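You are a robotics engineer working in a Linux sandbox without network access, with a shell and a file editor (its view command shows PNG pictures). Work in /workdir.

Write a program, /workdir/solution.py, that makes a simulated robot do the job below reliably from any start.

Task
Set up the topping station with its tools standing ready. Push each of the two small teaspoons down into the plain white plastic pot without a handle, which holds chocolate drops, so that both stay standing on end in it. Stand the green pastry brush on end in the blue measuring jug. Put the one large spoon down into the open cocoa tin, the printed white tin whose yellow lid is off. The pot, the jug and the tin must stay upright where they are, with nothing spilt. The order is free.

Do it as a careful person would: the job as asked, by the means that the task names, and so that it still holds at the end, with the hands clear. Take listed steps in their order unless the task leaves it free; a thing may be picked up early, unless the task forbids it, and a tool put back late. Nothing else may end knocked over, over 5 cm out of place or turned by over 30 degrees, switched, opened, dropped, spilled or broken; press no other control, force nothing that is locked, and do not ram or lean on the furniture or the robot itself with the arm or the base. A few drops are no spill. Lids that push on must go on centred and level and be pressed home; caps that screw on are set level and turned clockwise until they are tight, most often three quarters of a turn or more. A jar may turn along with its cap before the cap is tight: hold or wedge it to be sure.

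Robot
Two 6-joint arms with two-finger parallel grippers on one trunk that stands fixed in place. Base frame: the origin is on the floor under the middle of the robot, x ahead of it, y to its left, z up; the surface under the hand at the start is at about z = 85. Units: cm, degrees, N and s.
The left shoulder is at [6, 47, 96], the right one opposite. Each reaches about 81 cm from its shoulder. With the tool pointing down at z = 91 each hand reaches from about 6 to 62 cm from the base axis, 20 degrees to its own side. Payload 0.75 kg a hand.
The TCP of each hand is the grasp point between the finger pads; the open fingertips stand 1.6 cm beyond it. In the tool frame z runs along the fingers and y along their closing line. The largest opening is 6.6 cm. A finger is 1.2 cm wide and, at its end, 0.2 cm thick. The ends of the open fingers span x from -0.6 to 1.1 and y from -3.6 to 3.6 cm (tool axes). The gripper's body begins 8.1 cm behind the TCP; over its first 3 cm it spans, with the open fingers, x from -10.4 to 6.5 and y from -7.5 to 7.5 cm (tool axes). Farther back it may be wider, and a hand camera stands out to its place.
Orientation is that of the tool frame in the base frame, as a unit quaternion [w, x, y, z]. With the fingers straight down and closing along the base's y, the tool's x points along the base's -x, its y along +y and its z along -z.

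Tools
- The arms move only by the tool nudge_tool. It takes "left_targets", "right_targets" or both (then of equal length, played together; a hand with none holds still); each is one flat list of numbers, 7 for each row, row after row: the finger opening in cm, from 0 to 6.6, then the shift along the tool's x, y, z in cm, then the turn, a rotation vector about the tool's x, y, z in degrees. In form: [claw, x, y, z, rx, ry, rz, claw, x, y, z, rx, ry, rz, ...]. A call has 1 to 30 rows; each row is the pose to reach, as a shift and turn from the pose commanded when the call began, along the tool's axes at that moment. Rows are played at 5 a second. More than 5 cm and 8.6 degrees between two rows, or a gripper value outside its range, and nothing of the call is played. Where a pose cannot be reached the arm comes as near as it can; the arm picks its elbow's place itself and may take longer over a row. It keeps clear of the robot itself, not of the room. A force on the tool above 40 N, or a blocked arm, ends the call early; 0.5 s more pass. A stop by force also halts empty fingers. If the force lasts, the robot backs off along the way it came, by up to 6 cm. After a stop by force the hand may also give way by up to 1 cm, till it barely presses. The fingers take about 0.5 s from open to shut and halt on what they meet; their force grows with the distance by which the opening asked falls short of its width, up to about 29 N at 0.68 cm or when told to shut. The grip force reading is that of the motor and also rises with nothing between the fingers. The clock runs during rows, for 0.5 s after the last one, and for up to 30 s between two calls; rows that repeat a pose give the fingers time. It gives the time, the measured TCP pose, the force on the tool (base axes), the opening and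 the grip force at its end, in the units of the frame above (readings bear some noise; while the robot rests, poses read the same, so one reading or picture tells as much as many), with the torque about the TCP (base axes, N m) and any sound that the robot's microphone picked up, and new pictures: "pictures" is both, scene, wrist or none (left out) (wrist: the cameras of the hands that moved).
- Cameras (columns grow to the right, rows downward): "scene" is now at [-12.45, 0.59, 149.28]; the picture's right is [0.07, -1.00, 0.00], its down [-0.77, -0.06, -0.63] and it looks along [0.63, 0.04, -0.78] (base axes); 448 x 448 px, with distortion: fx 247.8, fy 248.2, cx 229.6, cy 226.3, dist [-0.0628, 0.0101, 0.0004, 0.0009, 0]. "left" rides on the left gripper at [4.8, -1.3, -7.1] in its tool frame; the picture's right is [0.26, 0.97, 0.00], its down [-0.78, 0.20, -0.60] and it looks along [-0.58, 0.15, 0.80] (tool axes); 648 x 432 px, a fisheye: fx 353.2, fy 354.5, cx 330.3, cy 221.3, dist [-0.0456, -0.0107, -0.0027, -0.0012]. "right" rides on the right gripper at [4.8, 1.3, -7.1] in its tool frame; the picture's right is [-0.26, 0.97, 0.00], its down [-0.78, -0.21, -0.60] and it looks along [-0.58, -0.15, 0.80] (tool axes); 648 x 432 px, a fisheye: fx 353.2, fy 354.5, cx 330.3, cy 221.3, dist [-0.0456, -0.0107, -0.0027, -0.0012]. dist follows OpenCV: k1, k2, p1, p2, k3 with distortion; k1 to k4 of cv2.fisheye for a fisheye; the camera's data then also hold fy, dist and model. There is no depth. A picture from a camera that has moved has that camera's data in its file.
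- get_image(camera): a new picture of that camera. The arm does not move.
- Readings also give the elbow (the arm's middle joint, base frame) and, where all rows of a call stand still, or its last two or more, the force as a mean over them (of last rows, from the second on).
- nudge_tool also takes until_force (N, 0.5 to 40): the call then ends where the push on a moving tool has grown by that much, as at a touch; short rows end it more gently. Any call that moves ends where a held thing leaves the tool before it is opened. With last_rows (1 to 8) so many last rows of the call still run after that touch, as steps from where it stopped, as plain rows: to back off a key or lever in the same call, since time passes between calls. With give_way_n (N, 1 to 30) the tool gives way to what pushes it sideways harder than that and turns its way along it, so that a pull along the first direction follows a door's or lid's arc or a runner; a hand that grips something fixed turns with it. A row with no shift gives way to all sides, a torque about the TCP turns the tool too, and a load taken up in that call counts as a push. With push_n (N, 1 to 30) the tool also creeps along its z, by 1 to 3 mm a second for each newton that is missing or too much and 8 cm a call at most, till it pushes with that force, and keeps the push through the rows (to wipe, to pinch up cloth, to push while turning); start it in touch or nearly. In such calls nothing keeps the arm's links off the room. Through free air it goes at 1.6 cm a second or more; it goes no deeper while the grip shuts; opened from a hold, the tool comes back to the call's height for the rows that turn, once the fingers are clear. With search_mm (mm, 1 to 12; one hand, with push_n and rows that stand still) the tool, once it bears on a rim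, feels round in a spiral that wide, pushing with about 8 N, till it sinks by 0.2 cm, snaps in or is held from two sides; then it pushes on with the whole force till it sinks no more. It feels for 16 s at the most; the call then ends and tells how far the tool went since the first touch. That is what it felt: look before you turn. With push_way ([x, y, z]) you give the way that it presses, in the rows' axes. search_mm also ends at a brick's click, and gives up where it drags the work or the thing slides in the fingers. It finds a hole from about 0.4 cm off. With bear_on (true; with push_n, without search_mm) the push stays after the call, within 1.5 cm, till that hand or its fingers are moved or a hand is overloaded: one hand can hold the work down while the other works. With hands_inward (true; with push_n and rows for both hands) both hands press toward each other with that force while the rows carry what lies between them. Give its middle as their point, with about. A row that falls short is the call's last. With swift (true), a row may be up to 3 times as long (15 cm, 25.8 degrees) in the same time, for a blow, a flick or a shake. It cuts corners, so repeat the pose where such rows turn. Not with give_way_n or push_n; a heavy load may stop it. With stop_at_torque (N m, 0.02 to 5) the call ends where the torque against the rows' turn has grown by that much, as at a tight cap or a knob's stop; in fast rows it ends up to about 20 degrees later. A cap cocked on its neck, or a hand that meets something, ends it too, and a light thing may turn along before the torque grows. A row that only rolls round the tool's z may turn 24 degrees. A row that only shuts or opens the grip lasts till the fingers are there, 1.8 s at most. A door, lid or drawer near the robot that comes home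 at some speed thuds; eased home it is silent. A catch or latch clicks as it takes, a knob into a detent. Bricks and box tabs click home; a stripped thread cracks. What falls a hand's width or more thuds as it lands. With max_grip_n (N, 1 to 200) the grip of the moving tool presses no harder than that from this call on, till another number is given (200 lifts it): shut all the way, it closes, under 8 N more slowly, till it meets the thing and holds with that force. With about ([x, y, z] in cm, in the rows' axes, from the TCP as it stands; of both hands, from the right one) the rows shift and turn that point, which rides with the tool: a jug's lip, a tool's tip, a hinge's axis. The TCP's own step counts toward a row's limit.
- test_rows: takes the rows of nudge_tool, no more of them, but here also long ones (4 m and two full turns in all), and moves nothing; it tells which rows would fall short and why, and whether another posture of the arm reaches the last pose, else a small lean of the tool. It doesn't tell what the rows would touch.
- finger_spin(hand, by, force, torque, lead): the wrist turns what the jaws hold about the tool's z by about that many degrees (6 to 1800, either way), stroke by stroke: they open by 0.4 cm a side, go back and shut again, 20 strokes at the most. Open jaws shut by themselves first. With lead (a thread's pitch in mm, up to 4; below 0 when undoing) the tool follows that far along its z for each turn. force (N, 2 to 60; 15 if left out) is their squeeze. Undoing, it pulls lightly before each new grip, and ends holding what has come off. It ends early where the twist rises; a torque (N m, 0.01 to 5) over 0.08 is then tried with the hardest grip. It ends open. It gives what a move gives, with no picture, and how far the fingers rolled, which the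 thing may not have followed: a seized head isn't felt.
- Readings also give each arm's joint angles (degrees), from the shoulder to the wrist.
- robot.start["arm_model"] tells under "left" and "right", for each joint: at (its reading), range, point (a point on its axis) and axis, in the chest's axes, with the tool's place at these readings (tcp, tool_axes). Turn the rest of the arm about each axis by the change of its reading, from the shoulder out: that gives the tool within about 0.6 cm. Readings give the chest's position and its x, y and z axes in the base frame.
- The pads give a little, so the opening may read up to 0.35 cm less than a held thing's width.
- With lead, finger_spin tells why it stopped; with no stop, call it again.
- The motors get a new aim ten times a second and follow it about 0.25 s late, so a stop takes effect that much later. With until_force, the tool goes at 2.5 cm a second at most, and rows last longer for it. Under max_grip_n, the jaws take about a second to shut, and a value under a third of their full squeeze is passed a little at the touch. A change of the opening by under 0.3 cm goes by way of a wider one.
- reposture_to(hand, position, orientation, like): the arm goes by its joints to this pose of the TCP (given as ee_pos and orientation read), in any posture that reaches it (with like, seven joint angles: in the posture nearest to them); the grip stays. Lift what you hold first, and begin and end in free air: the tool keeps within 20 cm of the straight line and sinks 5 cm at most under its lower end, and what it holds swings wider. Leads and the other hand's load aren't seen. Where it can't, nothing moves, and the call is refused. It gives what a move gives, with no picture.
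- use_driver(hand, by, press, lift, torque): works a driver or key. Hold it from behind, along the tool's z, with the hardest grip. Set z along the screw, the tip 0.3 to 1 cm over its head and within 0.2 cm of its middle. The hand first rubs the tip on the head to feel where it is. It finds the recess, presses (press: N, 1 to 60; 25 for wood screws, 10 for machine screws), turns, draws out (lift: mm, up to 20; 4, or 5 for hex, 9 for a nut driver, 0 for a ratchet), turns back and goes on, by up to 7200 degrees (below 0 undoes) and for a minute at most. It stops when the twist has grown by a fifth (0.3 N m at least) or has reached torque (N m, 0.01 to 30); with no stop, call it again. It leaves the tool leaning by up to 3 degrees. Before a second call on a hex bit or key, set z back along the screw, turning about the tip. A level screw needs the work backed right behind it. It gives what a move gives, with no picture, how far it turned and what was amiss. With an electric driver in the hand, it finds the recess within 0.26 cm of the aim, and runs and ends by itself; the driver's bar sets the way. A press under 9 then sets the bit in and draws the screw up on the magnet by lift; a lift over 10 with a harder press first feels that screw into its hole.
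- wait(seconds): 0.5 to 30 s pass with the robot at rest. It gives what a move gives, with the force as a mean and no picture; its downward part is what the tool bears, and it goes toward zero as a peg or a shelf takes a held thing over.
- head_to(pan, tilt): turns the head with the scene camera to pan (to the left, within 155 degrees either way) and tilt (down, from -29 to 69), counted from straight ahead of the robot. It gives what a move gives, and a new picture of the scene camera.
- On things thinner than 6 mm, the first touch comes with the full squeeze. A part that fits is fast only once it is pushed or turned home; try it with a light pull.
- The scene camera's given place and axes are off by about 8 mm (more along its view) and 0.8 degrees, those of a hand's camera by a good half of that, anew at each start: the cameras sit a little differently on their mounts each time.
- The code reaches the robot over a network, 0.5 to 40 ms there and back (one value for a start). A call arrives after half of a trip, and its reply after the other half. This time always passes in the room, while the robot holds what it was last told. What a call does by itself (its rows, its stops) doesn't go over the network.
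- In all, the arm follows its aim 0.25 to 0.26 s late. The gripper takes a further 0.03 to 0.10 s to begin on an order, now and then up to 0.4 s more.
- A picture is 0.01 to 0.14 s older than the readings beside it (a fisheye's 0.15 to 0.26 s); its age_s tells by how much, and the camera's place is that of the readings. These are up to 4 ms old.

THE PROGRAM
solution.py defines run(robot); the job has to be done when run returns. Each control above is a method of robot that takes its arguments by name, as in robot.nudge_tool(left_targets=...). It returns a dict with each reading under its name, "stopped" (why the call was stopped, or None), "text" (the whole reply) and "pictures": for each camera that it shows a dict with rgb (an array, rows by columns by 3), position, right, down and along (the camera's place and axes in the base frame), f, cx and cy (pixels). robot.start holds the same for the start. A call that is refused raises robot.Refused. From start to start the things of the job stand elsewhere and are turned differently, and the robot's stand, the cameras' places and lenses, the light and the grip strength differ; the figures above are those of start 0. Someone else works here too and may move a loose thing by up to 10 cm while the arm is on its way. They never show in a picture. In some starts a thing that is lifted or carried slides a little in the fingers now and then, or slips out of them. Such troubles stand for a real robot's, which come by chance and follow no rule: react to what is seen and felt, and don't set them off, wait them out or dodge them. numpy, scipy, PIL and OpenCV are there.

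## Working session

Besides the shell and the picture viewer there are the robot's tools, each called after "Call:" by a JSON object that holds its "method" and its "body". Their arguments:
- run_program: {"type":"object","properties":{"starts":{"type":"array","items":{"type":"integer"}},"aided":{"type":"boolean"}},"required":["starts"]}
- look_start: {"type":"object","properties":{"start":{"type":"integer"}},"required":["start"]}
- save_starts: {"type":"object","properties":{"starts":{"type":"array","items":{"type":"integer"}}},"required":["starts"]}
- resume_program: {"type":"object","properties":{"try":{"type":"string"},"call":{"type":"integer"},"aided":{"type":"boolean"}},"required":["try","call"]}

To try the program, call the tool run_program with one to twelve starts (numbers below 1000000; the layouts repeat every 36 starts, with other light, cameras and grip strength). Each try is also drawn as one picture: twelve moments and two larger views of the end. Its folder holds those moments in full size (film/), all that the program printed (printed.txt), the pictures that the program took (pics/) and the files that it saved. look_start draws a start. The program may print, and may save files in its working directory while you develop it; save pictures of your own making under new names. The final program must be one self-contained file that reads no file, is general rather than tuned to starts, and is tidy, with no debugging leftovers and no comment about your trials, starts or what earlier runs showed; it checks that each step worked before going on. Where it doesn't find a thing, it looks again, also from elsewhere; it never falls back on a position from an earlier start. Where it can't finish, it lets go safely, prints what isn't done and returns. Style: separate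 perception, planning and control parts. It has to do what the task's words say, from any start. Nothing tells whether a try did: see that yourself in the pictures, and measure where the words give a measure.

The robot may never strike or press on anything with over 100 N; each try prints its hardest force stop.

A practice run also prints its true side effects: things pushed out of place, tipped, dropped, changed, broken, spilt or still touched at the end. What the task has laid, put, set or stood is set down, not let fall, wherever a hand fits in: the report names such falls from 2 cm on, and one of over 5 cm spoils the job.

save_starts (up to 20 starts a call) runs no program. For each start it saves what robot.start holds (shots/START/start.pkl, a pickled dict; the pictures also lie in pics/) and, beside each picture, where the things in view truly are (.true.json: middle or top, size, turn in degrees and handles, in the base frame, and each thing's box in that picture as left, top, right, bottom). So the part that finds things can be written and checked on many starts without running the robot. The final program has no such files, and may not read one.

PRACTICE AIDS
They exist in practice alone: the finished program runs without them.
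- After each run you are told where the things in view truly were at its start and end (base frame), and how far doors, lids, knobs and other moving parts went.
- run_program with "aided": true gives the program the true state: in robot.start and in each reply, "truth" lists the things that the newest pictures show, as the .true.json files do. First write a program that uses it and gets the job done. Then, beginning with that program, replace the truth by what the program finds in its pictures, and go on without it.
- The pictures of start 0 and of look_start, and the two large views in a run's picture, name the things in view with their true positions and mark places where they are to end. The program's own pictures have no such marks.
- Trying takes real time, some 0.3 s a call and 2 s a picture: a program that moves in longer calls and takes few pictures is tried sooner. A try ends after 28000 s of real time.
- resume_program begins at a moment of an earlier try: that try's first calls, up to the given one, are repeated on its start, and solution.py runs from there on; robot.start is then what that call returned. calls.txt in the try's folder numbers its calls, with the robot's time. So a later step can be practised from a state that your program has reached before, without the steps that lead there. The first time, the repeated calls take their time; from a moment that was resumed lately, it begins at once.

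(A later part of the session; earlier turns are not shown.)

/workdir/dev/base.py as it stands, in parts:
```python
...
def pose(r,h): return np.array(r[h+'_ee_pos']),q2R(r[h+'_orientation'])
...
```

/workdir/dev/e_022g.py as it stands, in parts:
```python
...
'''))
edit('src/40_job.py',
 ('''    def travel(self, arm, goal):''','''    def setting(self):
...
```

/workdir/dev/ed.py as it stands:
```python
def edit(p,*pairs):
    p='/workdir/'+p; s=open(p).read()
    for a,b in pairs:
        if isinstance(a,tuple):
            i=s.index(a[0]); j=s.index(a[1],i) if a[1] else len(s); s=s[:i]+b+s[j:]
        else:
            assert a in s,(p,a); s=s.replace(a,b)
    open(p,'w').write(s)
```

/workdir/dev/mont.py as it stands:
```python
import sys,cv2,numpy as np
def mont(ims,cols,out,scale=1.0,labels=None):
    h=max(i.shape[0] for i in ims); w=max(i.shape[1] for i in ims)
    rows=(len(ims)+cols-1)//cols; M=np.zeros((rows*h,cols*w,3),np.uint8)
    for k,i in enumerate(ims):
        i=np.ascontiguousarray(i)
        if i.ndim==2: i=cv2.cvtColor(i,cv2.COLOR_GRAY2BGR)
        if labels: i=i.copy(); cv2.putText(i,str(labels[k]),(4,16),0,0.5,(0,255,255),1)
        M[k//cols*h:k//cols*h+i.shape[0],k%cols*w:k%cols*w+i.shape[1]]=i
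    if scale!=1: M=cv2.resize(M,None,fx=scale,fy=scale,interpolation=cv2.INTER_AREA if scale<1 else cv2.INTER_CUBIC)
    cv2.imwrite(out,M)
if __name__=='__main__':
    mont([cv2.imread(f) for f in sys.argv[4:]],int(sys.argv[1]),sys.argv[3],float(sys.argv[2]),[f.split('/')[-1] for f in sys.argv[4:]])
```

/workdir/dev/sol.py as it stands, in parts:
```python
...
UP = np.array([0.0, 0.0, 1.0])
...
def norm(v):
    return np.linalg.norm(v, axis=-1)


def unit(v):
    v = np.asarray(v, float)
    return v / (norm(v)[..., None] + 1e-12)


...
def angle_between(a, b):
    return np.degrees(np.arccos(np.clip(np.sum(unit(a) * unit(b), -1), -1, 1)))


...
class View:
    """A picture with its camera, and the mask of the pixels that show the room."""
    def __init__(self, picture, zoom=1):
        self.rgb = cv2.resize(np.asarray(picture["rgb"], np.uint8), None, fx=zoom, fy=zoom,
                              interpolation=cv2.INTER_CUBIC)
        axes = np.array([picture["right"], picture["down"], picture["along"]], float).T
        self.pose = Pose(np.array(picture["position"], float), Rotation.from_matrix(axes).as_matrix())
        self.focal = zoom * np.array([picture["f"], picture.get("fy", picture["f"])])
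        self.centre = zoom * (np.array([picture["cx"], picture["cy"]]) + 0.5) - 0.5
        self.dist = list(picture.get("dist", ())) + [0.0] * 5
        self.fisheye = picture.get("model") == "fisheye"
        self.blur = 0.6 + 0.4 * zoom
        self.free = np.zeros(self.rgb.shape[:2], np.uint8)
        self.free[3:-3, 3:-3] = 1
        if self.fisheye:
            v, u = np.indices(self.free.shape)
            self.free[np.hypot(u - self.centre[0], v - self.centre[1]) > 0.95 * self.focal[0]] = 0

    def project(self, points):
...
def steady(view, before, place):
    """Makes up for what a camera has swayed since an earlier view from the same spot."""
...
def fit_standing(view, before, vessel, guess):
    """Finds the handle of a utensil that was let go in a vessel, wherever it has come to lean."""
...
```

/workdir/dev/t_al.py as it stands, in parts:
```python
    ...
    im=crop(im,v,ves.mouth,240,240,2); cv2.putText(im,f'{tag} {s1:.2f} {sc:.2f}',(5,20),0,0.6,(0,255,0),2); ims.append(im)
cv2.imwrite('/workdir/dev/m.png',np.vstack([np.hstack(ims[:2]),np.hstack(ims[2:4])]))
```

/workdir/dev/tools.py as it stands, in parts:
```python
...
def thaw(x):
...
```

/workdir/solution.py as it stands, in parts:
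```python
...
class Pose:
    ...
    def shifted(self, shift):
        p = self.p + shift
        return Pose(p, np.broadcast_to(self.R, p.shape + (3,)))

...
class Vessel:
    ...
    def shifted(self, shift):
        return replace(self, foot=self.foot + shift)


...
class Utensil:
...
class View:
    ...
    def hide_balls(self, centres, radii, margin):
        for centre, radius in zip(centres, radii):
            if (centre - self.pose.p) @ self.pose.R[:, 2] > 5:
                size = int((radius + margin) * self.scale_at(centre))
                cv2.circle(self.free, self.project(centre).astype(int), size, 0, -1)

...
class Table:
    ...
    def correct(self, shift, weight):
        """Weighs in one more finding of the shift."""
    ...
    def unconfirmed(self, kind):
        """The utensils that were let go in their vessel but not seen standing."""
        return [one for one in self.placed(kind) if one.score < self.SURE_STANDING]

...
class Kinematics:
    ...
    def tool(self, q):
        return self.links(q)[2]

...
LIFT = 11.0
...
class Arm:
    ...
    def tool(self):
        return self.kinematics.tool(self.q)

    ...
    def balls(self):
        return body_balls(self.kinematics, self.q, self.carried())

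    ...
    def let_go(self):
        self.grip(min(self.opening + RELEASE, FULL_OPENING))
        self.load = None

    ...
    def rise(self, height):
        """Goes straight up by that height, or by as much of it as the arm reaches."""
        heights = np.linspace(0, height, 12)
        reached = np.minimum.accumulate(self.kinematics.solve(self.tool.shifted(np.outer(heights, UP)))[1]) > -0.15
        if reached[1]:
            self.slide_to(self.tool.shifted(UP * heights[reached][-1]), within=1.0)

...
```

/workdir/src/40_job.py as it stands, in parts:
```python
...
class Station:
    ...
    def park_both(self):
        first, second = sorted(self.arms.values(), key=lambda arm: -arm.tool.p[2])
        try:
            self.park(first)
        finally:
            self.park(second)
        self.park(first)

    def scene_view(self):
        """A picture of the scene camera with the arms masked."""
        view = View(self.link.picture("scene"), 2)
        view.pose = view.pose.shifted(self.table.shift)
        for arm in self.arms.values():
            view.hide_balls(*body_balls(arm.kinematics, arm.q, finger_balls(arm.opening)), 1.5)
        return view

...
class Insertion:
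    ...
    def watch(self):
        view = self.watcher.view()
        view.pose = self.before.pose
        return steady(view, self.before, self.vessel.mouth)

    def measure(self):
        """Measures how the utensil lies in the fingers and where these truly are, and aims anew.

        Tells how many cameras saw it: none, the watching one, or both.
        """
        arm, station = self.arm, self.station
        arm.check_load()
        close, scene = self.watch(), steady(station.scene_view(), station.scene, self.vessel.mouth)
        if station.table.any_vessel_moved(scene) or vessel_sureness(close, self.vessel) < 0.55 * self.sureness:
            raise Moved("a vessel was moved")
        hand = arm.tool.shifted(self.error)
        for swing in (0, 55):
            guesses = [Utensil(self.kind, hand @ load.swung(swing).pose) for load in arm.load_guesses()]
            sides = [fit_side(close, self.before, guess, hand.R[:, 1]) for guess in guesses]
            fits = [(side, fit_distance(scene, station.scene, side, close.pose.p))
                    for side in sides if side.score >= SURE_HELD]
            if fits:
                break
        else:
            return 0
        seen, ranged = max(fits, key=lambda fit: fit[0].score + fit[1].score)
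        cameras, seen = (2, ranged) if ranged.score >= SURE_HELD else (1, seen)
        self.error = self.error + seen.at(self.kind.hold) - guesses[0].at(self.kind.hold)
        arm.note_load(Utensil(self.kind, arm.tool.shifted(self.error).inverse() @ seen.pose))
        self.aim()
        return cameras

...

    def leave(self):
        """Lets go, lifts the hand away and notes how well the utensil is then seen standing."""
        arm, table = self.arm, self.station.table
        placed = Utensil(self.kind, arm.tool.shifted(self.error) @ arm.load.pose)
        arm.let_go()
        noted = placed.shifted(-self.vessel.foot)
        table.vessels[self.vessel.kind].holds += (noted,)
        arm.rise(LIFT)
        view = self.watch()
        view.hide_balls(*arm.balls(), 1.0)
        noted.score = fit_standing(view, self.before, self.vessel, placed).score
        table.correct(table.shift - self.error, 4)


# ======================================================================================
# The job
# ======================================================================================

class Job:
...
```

```bash
cd /workdir/dev; cat > chk.py <<'EOF'
# chk.py RUN start:x,y[:x,y...] ...   -> m.png, upright crops of the newest pictures that show each place
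from tools import *
from PIL import Image
import os
def load(j):
    d=json.load(open(j)); d['rgb']=np.array(Image.open(j[:-5]+'.png').convert('RGB')); return View(d)
def upright(v,c,half=11,size=250):
    z=unit(c-v.pose.p); r=unit(np.cross(z,UP)); d=np.cross(z,r); t=np.linspace(-half,half,size)
    uv=v.project(c+t[None,:,None]*r+t[:,None,None]*d).astype(np.float32)
    im=cv2.remap(v.rgb[...,::-1],uv[...,0],uv[...,1],cv2.INTER_CUBIC).astype(float)
    return np.ascontiguousarray((255*np.clip(im/np.percentile(im,99.5),0,1)**0.85).astype(np.uint8)),im
rows=[]; N=int(os.environ.get('N',5))
for a in sys.argv[2:]:
    s,*places=a.split(':'); J=sorted(glob.glob(f'/workdir/runs/{sys.argv[1]}_start{s}/pics/*.json'),key=lambda j:-int(j.split('/')[-1].split('_')[0]))
    J=[j for j in J if 'true' not in j]; row=[]
    for p in places:
        c=np.array([*map(float,p.split(',')),94.]); eyes=[]; n=0
        for j in J:
            d=json.load(open(j)); e=np.array(d['position']); scene='scene' in j
            if any(norm(e-x)<3 for x in eyes) or (not scene and (angle_between(c-e,np.array(d['along']))>48 or norm(c-e)>66)): continue
            v=load(j); im,raw=upright(v,c)
            if not scene and (raw[85:165,85:165].mean(-1)<32).mean()>0.4: continue
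            eyes.append(e); cv2.putText(im,s+' '+j.split('/')[-1][:-5],(3,14),0,0.45,(0,255,255),1); row.append(im); n+=1
            if n>=N//len(places): break
    rows.append(np.hstack(row+[np.zeros((250,250,3),np.uint8)]*(N-len(row))))
cv2.imwrite('/workdir/dev/m.png',np.vstack(rows))
EOF
rm -f m.png; N=6 OMP_NUM_THREADS=1 timeout 200 python3 chk.py 023 21:57.2,-9.2 24:60,-14.7 7:54.6,-9.9 11:58.8,11.9 136:68.5,8.1 12:57.5,-1.3
```

```text
(no output)
```

View /workdir/dev/m.png

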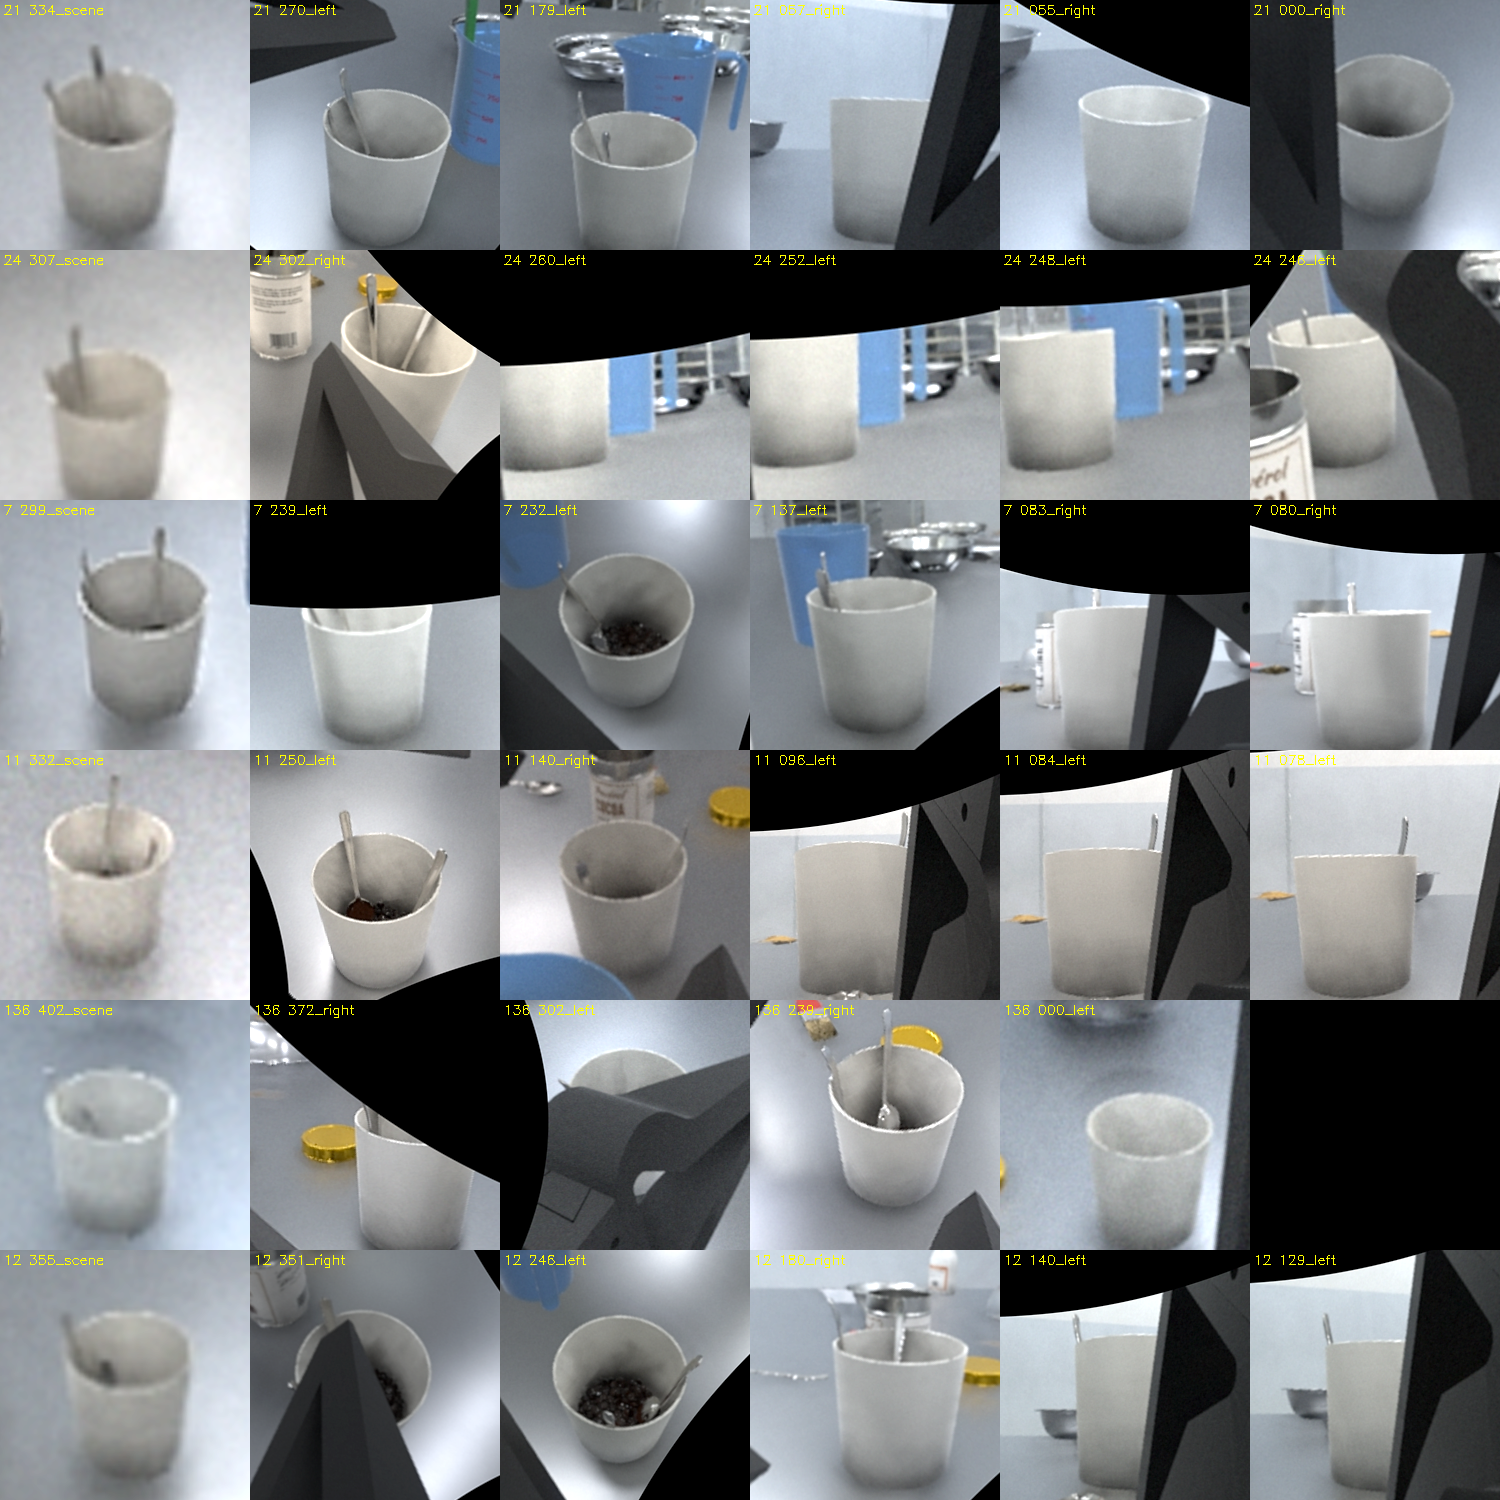

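```bash
cd /workdir/dev; cat > t_conf.py <<'EOF'
from tools import *
from multiprocessing import Pool
def one(d):
    L=pickle.load(open(d+'/log.pkl','rb'))['notes']; out=[]
    sv=[(i,a) for n,i,a,r,t in L if n=='note_vessels']
    for n,i,a,r,t in L:
        if n!='fit_standing': continue
        v,b,ves,g=thaw(a); r=thaw(r)
        pre=[x for x in sv if x[0]<i][-1]; post=[x for x in sv if x[0]>i]
        if not post: continue
        B=thaw(pre[1][1]); A=thaw(post[0][1][1]); A.pose=B.pose
        s=fit_standing(steady(A,B,ves.mouth),B,ves,g)
        null=[]
        prs=[x for x in sv if x[0]<i]
        for p,q in ((prs[-2:] if len(prs)>1 else (None,None)),(post[-2:] if len(post)>1 else (None,None))):
            if p is None or any(n2=='fit_standing' and p[0]<i2<q[0] and thaw(a2[2]).kind is ves.kind for n2,i2,a2,_,_ in L): continue
            P,Q=thaw(p[1][1]),thaw(q[1][1]); P.pose=Q.pose=B.pose
            null.append(round(fit_standing(steady(Q,P,ves.mouth),P,ves,g).score,2))
        out.append(f'{d[-12:]}:{i} {g.kind.name[:3]} wrist {r.score:.2f} scene {s.score:.2f} null {null}')
    return out
if __name__=='__main__':
    cv2.setNumThreads(1)
    with Pool(2,maxtasksperchild=1) as p:
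        for o in p.imap(one,sorted(glob.glob('/workdir/runs/02[23]_*'))): print('\n'.join(o),flush=True)
EOF
OMP_NUM_THREADS=1 timeout 500 python3 t_conf.py
```

```text
022_start106:57 tea wrist 0.41 scene 0.37 null [0.03]
022_start106:283 bru wrist 0.61 scene 0.68 null [0.01, 0.05]
022_start106:354 spo wrist 0.21 scene 0.40 null [0.06, 0.06]
022_start111:87 tea wrist 0.24 scene 0.58 null [0.08, 0.03]
022_start111:186 tea wrist 0.24 scene 0.39 null [0.04, 0.07]
022_start111:245 bru wrist 0.67 scene 0.67 null [0.03, 0.07]
022_start111:301 spo wrist 0.37 scene 0.54 null [0.05]
/022_start25:61 tea wrist 0.19 scene 0.20 null [0.27]
/022_start25:121 tea wrist 0.52 scene 0.33 null [0.22]
/022_start25:181 bru wrist 0.59 scene 0.77 null [0.03, 0.03]
/022_start25:238 spo wrist 0.38 scene 0.44 null [0.08]
/022_start42:104 tea wrist 0.26 scene 0.67 null [0.05, 0.06]
/022_start42:159 tea wrist 0.35 scene 0.42 null [0.07]
/022_start42:225 bru wrist 0.77 scene 0.80 null [0.04, 0.06]
/022_start42:281 spo wrist 0.27 scene 0.17 null [0.06]
/022_start46:109 tea wrist 0.67 scene 0.61 null [0.01, 0.41]
/022_start46:205 tea wrist 0.36 scene 0.34 null [0.0, 0.32]
/022_start46:265 bru wrist 0.59 scene 0.63 null [0.03, 0.01]
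/022_start46:323 spo wrist 0.33 scene 0.41 null [0.03]
s/022_start9:190 bru wrist 0.26 scene 0.29 null [0.07, 0.07]
s/022_start9:248 spo wrist 0.40 scene 0.29 null [0.07, 0.16]
s/022_start9:304 tea wrist 0.60 scene 0.33 null [0.05]
s/022_start9:360 tea wrist 0.28 scene 0.44 null []
/023_start11:56 tea wrist 0.28 scene 0.33 null [0.11]
/023_start11:117 tea wrist 0.41 scene 0.33 null [0.13]
/023_start11:218 bru wrist 0.66 scene 0.73 null [0.12, 0.07]
/023_start11:292 spo wrist 0.33 scene 0.41 null [0.07]
/023_start12:95 tea wrist 0.17 scene 0.60 null [0.11, 0.29]
/023_start12:152 tea wrist 0.49 scene 0.42 null [0.3]
/023_start12:214 bru wrist 0.66 scene 0.67 null [0.04, 0.05]
/023_start12:314 spo wrist 0.39 scene 0.36 null [0.08]
023_start136:113 tea wrist 0.50 scene 0.23 null [0.03, 0.11]
023_start136:207 tea wrist 0.39 scene 0.35 null [0.15, 0.08]
023_start136:266 bru wrist 0.68 scene 0.71 null [0.11, 0.05]
023_start136:356 spo wrist 0.51 scene 0.38 null [0.07]
/023_start21:90 tea wrist 0.28 scene 0.48 null [0.08, 0.05]
/023_start21:152 tea wrist 0.41 scene 0.33 null [0.12]
/023_start21:236 bru wrist 0.69 scene 0.75 null [0.04, 0.03]
/023_start21:293 spo wrist 0.58 scene 0.23 null [0.1]
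/023_start24:57 tea wrist 0.32 scene 0.44 null [0.11]
/023_start24:122 tea wrist 0.36 scene 0.57 null [0.29]
/023_start24:186 bru wrist 0.52 scene 0.64 null [0.06, 0.04]
/023_start24:267 spo wrist 0.45 scene 0.32 null [0.08]
s/023_start7:56 tea wrist 0.22 scene 0.43 null [0.04]
s/023_start7:114 tea wrist 0.52 scene 0.38 null [0.06]
s/023_start7:200 bru wrist 0.57 scene 0.59 null [0.08, 0.05]
s/023_start7:258 spo wrist 0.27 scene 0.60 null [0.12]
```

```bash
cd /workdir; cat > dev/e_024.py <<'EOF'
from ed import edit
edit('src/40_job.py',
(("    def leave(self):","# ====="),'''    def leave(self):
        """Lets go, lifts the hand away and notes how well either camera then sees the utensil standing."""
        arm, station, table = self.arm, self.station, self.station.table
        placed = Utensil(self.kind, arm.tool.shifted(self.error) @ arm.load.pose)
        arm.let_go()
        noted = placed.shifted(-self.vessel.foot)
        table.vessels[self.vessel.kind].holds += (noted,)
        arm.rise(LIFT)
        close = self.watch()
        close.hide_balls(*arm.balls(), 1.0)
        noted.score = fit_standing(close, self.before, self.vessel, placed).score
        if noted in table.unconfirmed(self.kind):
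            station.park_both()
            noted.score = 0.6 * fit_standing(self.overlook(), station.scene, self.vessel, placed).score
        table.correct(table.shift - self.error, 4)


'''),
('''    def measure(self):
''','''    def overlook(self):
        return steady(self.station.scene_view(), self.station.scene, self.vessel.mouth)

    def measure(self):
'''),
("self.watch(), steady(station.scene_view(), station.scene, self.vessel.mouth)","self.watch(), self.overlook()"))
EOF
cd dev; python3 e_024.py; cd ..; dev/build.sh dev/logger.py; grep -n "def leave" -A22 src/40_job.py; python3 -c "import ast;ast.parse(open('solution.py').read())"; python3 - <<'EOF'
import numpy as np
r=np.random.default_rng(5); lay=r.permutation(36)
print([int(l+36*r.integers(5,2500)) for l in lay]); print(lay)
EOF
```

```text
366:    def leave(self):
367-        """Lets go, lifts the hand away and notes how well either camera then sees the utensil standing."""
368-        arm, station, table = self.arm, self.station, self.station.table
369-        placed = Utensil(self.kind, arm.tool.shifted(self.error) @ arm.load.pose)
370-        arm.let_go()
371-        noted = placed.shifted(-self.vessel.foot)
372-        table.vessels[self.vessel.kind].holds += (noted,)
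373-        arm.rise(LIFT)
374-        close = self.watch()
375-        close.hide_balls(*arm.balls(), 1.0)
376-        noted.score = fit_standing(close, self.before, self.vessel, placed).score
377-        if noted in table.unconfirmed(self.kind):
378-            station.park_both()
379-            noted.score = 0.6 * fit_standing(self.overlook(), station.scene, self.vessel, placed).score
380-        table.correct(table.shift - self.error, 4)
381-
382-
383-# ======================================================================================
384-# The job
385-# ======================================================================================
386-
387-class Job:
388-    """Works through the utensils one at a time, and looks at the table anew before each and after any trouble."""
[20609, 49077, 80606, 79566, 78549, 27711, 1848, 70082, 63727, 69427, 286, 3595, 45371, 30298, 39414, 83843, 18455, 47616, 29343, 26665, 72584, 13961, 28597, 10864, 13537, 25432, 62924, 52220, 40485, 15422, 71946, 72004, 21317, 5523, 28882, 13284]
[17  9  2  6 33 27 12 26  7 19 34 31 11 22 30 35 23 24  3 25  8 29 13 28
  1 16 32 20 21 14 18  4  5 15 10  0]
```

Call:
{"method": "run_program", "body": {"starts": [20609,49077,80606,79566,78549,27711]}}

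```text
start 20609: the program ran to its end; ended at 409 s after 241 calls; force stops 0; side effects: none; picture: runs/024_start20609/film.png
truly, at the start (base frame, cm): teaspoon middle [50.0, -11.8, 85.7], turned 45.0 degrees; chocolate drop pot middle [69.3, -16.3, 90.5], turned 27.0 degrees; teaspoon middle [39.1, -2.6, 85.7], turned 96.0 degrees; pastry brush middle [29.0, -35.0, 85.5], turned 75.0 degrees; measuring jug middle [49.2, -45.9, 92.2], turned -36.0 degrees; spoon middle [35.5, 18.3, 85.9], turned 49.0 degrees; cocoa tin middle [55.3, 4.7, 91.3], turned -1.0 degrees
truly, at the end (base frame, cm): chocolate drop pot middle [69.4, -16.3, 90.5], turned 27.0 degrees; pastry brush middle [51.8, -43.2, 95.7], turned -140.0 degrees; measuring jug middle [49.2, -45.9, 92.2], turned -36.0 degrees; spoon middle [56.0, 2.6, 94.6], turned 117.0 degrees; cocoa tin middle [55.3, 4.7, 91.3], turned -1.0 degrees
The topping station is set up.

start 49077: the program ran to its end; ended at 841 s after 513 calls; force stops 0; side effects: none; picture: runs/024_start49077/film.png
truly, at the start (base frame, cm): teaspoon middle [33.8, -6.8, 85.7], turned 3.0 degrees; chocolate drop pot middle [61.3, 4.2, 90.5], turned 31.0 degrees; teaspoon middle [38.9, 10.0, 85.7], turned 11.0 degrees; pastry brush middle [44.5, -17.1, 85.5], turned 4.0 degrees; measuring jug middle [68.6, -17.1, 92.2], turned -173.0 degrees; spoon middle [38.2, 31.7, 85.9], turned -125.0 degrees; cocoa tin middle [64.0, 20.5, 91.3], turned 97.0 degrees; tapered steel bowl middle [57.1, -68.0, 88.0], turned -90.0 degrees
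truly, at the end (base frame, cm): teaspoon middle [58.0, 6.5, 92.2], turned -66.0 degrees; chocolate drop pot middle [61.3, 4.2, 90.5], turned 31.0 degrees; teaspoon middle [60.3, 1.2, 92.1], turned 95.0 degrees; pastry brush middle [66.9, -18.9, 95.5], turned 44.0 degrees; measuring jug middle [68.6, -17.1, 92.2], turned -173.0 degrees; spoon middle [64.1, 18.9, 94.1], turned 114.0 degrees; cocoa tin middle [64.0, 20.5, 91.3], turned 97.0 degrees
teaspoon: the teaspoon is no longer under the hand
teaspoon: the left hand cannot go straight there
teaspoon: the right arm was stopped: stopped in row 4 (right hand): the held thing left the tool; the commanded pose is now the measured one
teaspoon: the teaspoon cannot be stood up as it is held
The topping station is set up.

start 80606: the program ran to its end; ended at 571 s after 337 calls; force stops 0; side effects: none; picture: runs/024_start80606/film.png
truly, at the start (base frame, cm): teaspoon middle [47.5, 15.4, 85.7], turned -78.0 degrees; chocolate drop pot middle [61.3, 3.5, 90.5], turned -75.0 degrees; teaspoon middle [39.0, 1.2, 85.7], turned -150.0 degrees; pastry brush middle [39.6, -21.7, 85.5], turned -54.0 degrees; measuring jug middle [63.8, -27.0, 92.2], turned 52.0 degrees; spoon middle [39.1, 31.7, 85.9], turned -97.0 degrees; cocoa tin middle [49.7, 28.1, 91.3], turned -93.0 degrees
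truly, at the end (base frame, cm): chocolate drop pot middle [61.7, 3.6, 90.5], turned -73.0 degrees; teaspoon middle [65.5, 3.2, 92.1], turned 117.0 degrees; pastry brush middle [65.8, -25.5, 95.6], turned -145.0 degrees; measuring jug middle [63.8, -27.0, 92.2], turned 52.0 degrees; spoon middle [50.5, 26.3, 94.3], turned 104.0 degrees; cocoa tin middle [49.7, 28.1, 91.3], turned -93.0 degrees
teaspoon: the teaspoon is no longer under the hand
The topping station is set up.

start 79566: the program ran to its end; ended at 486 s after 307 calls; force stops 0; side effects: none; picture: runs/024_start79566/film.png
truly, at the start (base frame, cm): teaspoon middle [39.8, -9.1, 85.7], turned 174.0 degrees; chocolate drop pot middle [65.6, -3.8, 90.5], turned -83.0 degrees; teaspoon middle [38.4, 10.4, 85.7], turned 6.0 degrees; pastry brush middle [27.5, -26.4, 85.5], turned -97.0 degrees; measuring jug middle [49.5, -28.5, 92.2], turned -35.0 degrees; spoon middle [36.8, 26.1, 85.9], turned -90.0 degrees; cocoa tin middle [46.4, 21.0, 91.3], turned -177.0 degrees; pastry brush middle [57.2, 40.0, 85.5], turned -78.0 degrees
truly, at the end (base frame, cm): chocolate drop pot middle [65.7, -3.8, 90.5], turned -82.0 degrees; pastry brush middle [49.4, -23.4, 95.7], turned -103.0 degrees; measuring jug middle [49.5, -28.5, 92.2], turned -35.0 degrees; spoon middle [46.6, 20.5, 95.0], turned 134.0 degrees; cocoa tin middle [46.4, 21.0, 91.3], turned -177.0 degrees
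The topping station is set up.

start 78549: the program ran to its end; ended at 536 s after 305 calls; force stops 1, the hardest at 40 N; side effects: none; picture: runs/024_start78549/film.png
truly, at the start (base frame, cm): teaspoon middle [31.6, -3.8, 85.7], turned -172.0 degrees; chocolate drop pot middle [67.5, -17.8, 90.5], turned 11.0 degrees; teaspoon middle [30.0, -15.8, 85.7], turned -5.0 degrees; pastry brush middle [34.1, -40.8, 85.5], turned 71.0 degrees; measuring jug middle [53.5, -38.6, 92.2], turned 53.0 degrees; spoon middle [35.8, 12.1, 85.9], turned 22.0 degrees; cocoa tin middle [55.6, 1.5, 91.3], turned -171.0 degrees
truly, at the end (base frame, cm): teaspoon middle [63.6, -18.5, 92.9], turned 22.0 degrees; chocolate drop pot middle [68.0, -17.8, 90.5], turned 12.0 degrees; teaspoon middle [71.9, -17.2, 92.4], turned -173.0 degrees; pastry brush middle [55.4, -37.9, 95.3], turned -147.0 degrees; measuring jug middle [53.5, -38.7, 92.2], turned 53.0 degrees; spoon middle [56.6, 0.4, 94.7], turned 173.0 degrees; cocoa tin middle [55.6, 1.5, 91.3], turned -171.0 degrees
teaspoon: the right arm was stopped: stopped in row 1 (right hand): the force on the tool passed its limit at 40 N (the readings are from after the stop); the commanded pose is now the measured one
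spoon: the spoon is no longer under the hand
The topping station is set up.

start 27711: the program ran to its end; ended at 423 s after 260 calls; force stops 0; side effects: none; picture: runs/024_start27711/film.png
truly, at the start (base frame, cm): teaspoon middle [39.5, -1.3, 85.7], turned -9.0 degrees; chocolate drop pot middle [57.9, 4.8, 90.5], turned 179.0 degrees; teaspoon middle [30.7, 13.3, 85.7], turned -11.0 degrees; pastry brush middle [49.0, -8.7, 85.5], turned 0.0 degrees; measuring jug middle [57.2, -28.3, 92.2], turned -12.0 degrees; spoon middle [46.9, 37.5, 85.9], turned 150.0 degrees; cocoa tin middle [64.0, 18.3, 91.3], turned 69.0 degrees; tapered steel bowl middle [57.1, -63.0, 88.0], turned -90.0 degrees
truly, at the end (base frame, cm): chocolate drop pot middle [57.9, 4.8, 90.5], turned 179.0 degrees; teaspoon middle [60.8, 2.3, 92.2], turned 90.0 degrees; pastry brush middle [58.6, -23.8, 95.8], turned -134.0 degrees; measuring jug middle [57.1, -27.6, 92.2], turned -19.0 degrees; spoon middle [64.1, 17.0, 94.9], turned 106.0 degrees; cocoa tin middle [64.0, 18.3, 91.3], turned 69.0 degrees
The topping station is set up.
```

```bash
cd /workdir; grep -v "handle" runs/024_start49077/trace.txt | cut -c1-170 | head -90; echo; grep -B8 -A3 TROUBLE runs/024_start78549/trace.txt | cut -c1-170 | head -30; cd dev; rm -f m.png; N=6 OMP_NUM_THREADS=1 timeout 200 python3 chk.py 024 20609:69.4,-16.3 49077:61.3,4.2 80606:61.7,3.6 79566:65.7,-3.8 78549:68,-17.8 27711:57.9,4.8
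```

```text
[4]  vessels jug0.61[ 71.1 -17.5] tin0.60[65.  20.2] pot0.50[62.6  3.7] shift [0. 0.]
[4]  scene t0.50(40,10,12) t0.49(34,-7,2) b0.43(45,-18,3) s0.42(39,31,-125)
[4]  plan teaspoon left side -1 tilt 20 roll 0 hold 3.1 cost 5.0 
[6]    wrist t0.47(39,11,14)
[6]  plan teaspoon left side -1 tilt 20 roll 0 hold 3.1 cost 3.7 
[12] TROUBLE ('the teaspoon is no longer under the hand',)
[16]  vessels jug0.61[ 71.2 -17.6] tin0.58[65.  20.2] pot0.50[62.5  3.6] shift [-0.2  1.1]
[16]  scene t0.51(34,-6,2) b0.44(45,-17,3) t0.40(45,18,24) s0.39(38,32,-125) t0.16(73,-51,-163)
[16]  plan teaspoon left side 1 tilt 36 roll 0 hold 3.1 cost 6.0 
[18]    wrist t0.46(35,-6,7) s0.16(25,-11,-83)
[18]  plan teaspoon left side 1 tilt 36 roll 0 hold 3.1 cost 7.9 
[35]   taken 0.76 hold 3.0
[35]    stand face 0.8 at 129
[37]    align 0.51
[37]    show d[-2.2  5.2  0. ] r[ 3.8  9.3 -0. ] gap 2.1
[41]    side 0.69 off [ 1.7 -0.3  0.5] rot [-0.7 -2.2]
[41]    dist 0.43 off [ 0.3  1.2 -0.1] rot [0. 0.]
[41]    stand face 0.8 at 129
[41]    belief2 [ 0.1  6.9 22.8] tilt 94
[45]    side 0.65 off [-0.6  0.2 -0. ] rot [0.3 0.9]
[45]    dist 0.06 off [-0.2 -0.7  0.1] rot [0. 0.]
[45]    stand face 1.0 at 160
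[45]    belief1 [-1.9  1.5 22.6] tilt 101
[63]    lowered [ 0.1 -0.2  1.1] open 0.76 error [1.4 1.  0.4]
[66]    standing 0.30 lean 20 placed [-3.6  1.1  8.3] true (None, None)
[70]  vessels jug0.62[ 71.2 -17.5] tin0.58[65.  20.2] pot0.48[62.5  3.7] shift [-0.2  0.6]
[70]  scene b0.43(45,-17,3) t0.42(45,17,23) s0.38(38,32,-125) t0.20(73,-51,-163)
[70]  plan teaspoon left side -1 tilt 20 roll 0 hold 3.1 cost 10.0 
[72]    wrist t0.43(45,18,24)
[72]  plan teaspoon left side -1 tilt 20 roll 0 hold 3.1 cost 10.0 
[90]   taken 0.69 hold 3.5
[90]    stand face -0.9 at -81
[92]    align 0.59
[92]    show d[-5.6  0.5  3. ] r[  0.   0. -12.] gap 2.8
[96]    side 0.61 off [ 0.9 -0.5  0.1] rot [-4.8 -3.3]
[96]    side 0.53 off [ 1.2 -0.6 -0. ] rot [1.7 1.2]
[96]    dist 0.42 off [0.6 1.  0.1] rot [0. 0.]
[96]    dist 0.47 off [-0.2 -0.5 -0. ] rot [ 0.1 -0.1]
[96]    stand face -0.5 at -82
[96]    belief2 [-4.2 -0.9 25.8] tilt 93
[99]    side 0.46 off [-0.1  0.1  0.2] rot [-0.1 -0.1]
[99]    side 0.48 off [-0.2  0.1  0.2] rot [0.1 0.1]
[99]    dist 0.27 off [-0.2 -0.3  0. ] rot [0. 0.]
[99]    dist 0.38 off [-0.9 -1.3  0. ] rot [0. 0.]
[99]    stand face -1.0 at 68
[99]    belief2 [-0.3 -2.2 23.1] tilt 106
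[99] TROUBLE ('the left hand cannot go straight there',)
[129]  vessels jug0.61[ 71.1 -17.5] tin0.59[65.  20.2] pot0.53[62.6  3.7] shift [-0.1  0.7]
[129]  scene b0.41(45,-17,3) s0.39(38,32,-125) t0.36(48,5,-63)
[129]  plan brush right side 1 tilt 5 roll 0 hold 3.4 cost 1.2 
[131]    wrist b0.51(44,-15,-1)
[131]  plan brush right side 1 tilt 5 roll 0 hold 3.4 cost 1.2 
[151]   taken 2.15 hold 3.1
[151]    stand face 1.0 at -136
[153]    align 0.43
[153]    show d[0. 0. 0.] r[0. 0. 0.] gap 5.9
[157]    side 0.59 off [ 0.6  0.1 -2.8] rot [ 3.9 -5.4]
[157]    dist 0.70 off [-0.6  2.2  0.7] rot [-2.7 -0.7]
[157]    stand face 1.0 at -136
[157]    belief2 [-0.8  0.8 27.7] tilt 103
[161]    side 0.68 off [ 0.1  0.  -0.3] rot [-0.5  0.8]
[161]    dist 0.74 off [ 0.  -0.2 -0.1] rot [-0.3 -0.1]
[161]    stand face 1.0 at -136
[161]    belief2 [-1.7 -1.6 29.3] tilt 96
[191]    lowered [-0.1 -0.1 -0.6] open 2.01 error [ 0.2  2.1 -2.5]
[194]    standing 0.66 lean 11 placed [-2.9 -2.8 10.2] true (None, None)
[198]  vessels jug0.59[ 71.1 -17.5] tin0.59[65.  20.2] pot0.51[62.6  3.7] shift [-0.4  0.2]
[198]  scene s0.43(38,31,-125) t0.38(47,5,-63)
[198]  plan spoon left side 1 tilt 14 roll 0 hold 5.6 cost 0.1 
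[200]    wrist s0.47(37,32,-123)
[200]  plan spoon left side 1 tilt 14 roll 0 hold 5.6 cost 0.1 
[218]   taken 0.99 hold 5.3
[218]    stand face 0.0 at -52
[220]    align 0.46
[220]    show d[0. 0. 0.] r[0. 0. 0.] gap 5.1
[224]    side 0.60 off [ 0.2 -0.2 -0. ] rot [-1.8 -1.4]
[224]    dist 0.44 off [ 2.1  1.8 -0.1] rot [0. 0.]
[224]    stand face 0.0 at -52
[224]    belief2 [ 2.9  1.1 26.3] tilt 94
[227]    side 0.64 off [-0.2  0.2  0.4] rot [-1.2 -1. ]
[227]    dist 0.42 off [-0.4 -0.3  0. ] rot [ 0.1 -0.1]
[227]    stand face 0.0 at -52
[227]    belief2 [-0.1 -0.4 27.3] tilt 94
[250]    lowered [-0.1 -0.2  0.1] open 0.99 error [1.8 1.4 0.3]
[253]    standing 0.19 lean 4 placed [-0.2 -0.2 10. ] true (None, None)
[257]  vessels jug0.58[ 71.1 -17.6] tin0.55[65.2 20.2] pot0.52[62.6  3.7] shift [-0.6  0. ]
[257]  scene t0.33(47,5,-64) t0.15(73,-51,-162) t0.15(54,6,-52)
[257]  plan teaspoon left side 1 tilt 12 roll 0 hold 3.1 cost 10.8 RELAY
[259]    wrist t0.37(47,6,-59)
[259]  plan teaspoon left side 1 tilt 24 roll 0 hold 5.0 cost 10.9 RELAY

[43]  vessels jug0.46[ 51.3 -39.2] tin0.60[53.8  2. ] pot0.49[ 66.  -17.1] shift [ 1.7 -0.6]
[43]  scene t0.50(30,-16,-2) t0.48(42,-10,-25) s0.46(36,11,23) b0.42(35,-41,73)
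[43]  plan teaspoon right side -1 tilt 20 roll 0 hold 3.1 cost 1.7 
[45]    wrist t0.62(30,-16,-2) t0.48(42,-9,-19) t0.27(24,-33,89) s0.22(23,-13,98)
[45]  plan teaspoon right side -1 tilt 20 roll 0 hold 3.1 cost 1.7 
[47]    handle 0.70 [0.1 0.2] -0 z85.0
[50]    handle 0.61 [0. 0.] -0 z85.0
[59]    handle 0.65 [-0.1  0. ] 0 z85.2
[60] TROUBLE ('the right arm was stopped: stopped in row 1 (right hand): the force on the tool passed its limit at 40 N (the readings are from after the stop); the comman
[65]  vessels jug0.47[ 51.6 -39.5] tin0.60[53.8  2. ] pot0.51[ 66.  -17.1] shift [ 1.8 -0.6]
[65]  scene t0.50(31,-16,-2) t0.49(43,-10,-25) s0.45(36,11,23) b0.41(35,-41,72)
[65]  plan teaspoon right side -1 tilt 20 roll 0 hold 3.1 cost 1.8 
--
[234]    lowered [-0.3 -0.1  0.3] open 2.15 error [0.8 0.1 0.2]
[237]    standing 0.59 lean 16 placed [ 2.9  2.3 11.1] true (None, None)
[242]  vessels jug0.42[ 51.5 -39.3] tin0.59[53.8  2. ] pot0.39[ 66.4 -17.1] shift [ 1.6 -0.8]
[242]  scene s0.45(36,11,23)
[242]  plan spoon left side 1 tilt 14 roll 0 hold 5.6 cost 0.2 
[244]    wrist s0.43(35,12,20)
[244]  plan spoon left side 1 tilt 14 roll 0 hold 5.6 cost 0.2 
[246]    handle 0.08 [ 0.7 -3.7] 7 z85.0
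[246] TROUBLE ('the spoon is no longer under the hand',)
[249]  vessels jug0.44[ 51.5 -39.3] tin0.61[53.9  2. ] pot0.38[ 66.3 -17.1] shift [ 1.6 -0.8]
[249]  scene s0.50(38,4,20)
[249]  plan spoon right side 1 tilt 23 roll 0 hold 5.6 cost 0.6 
```

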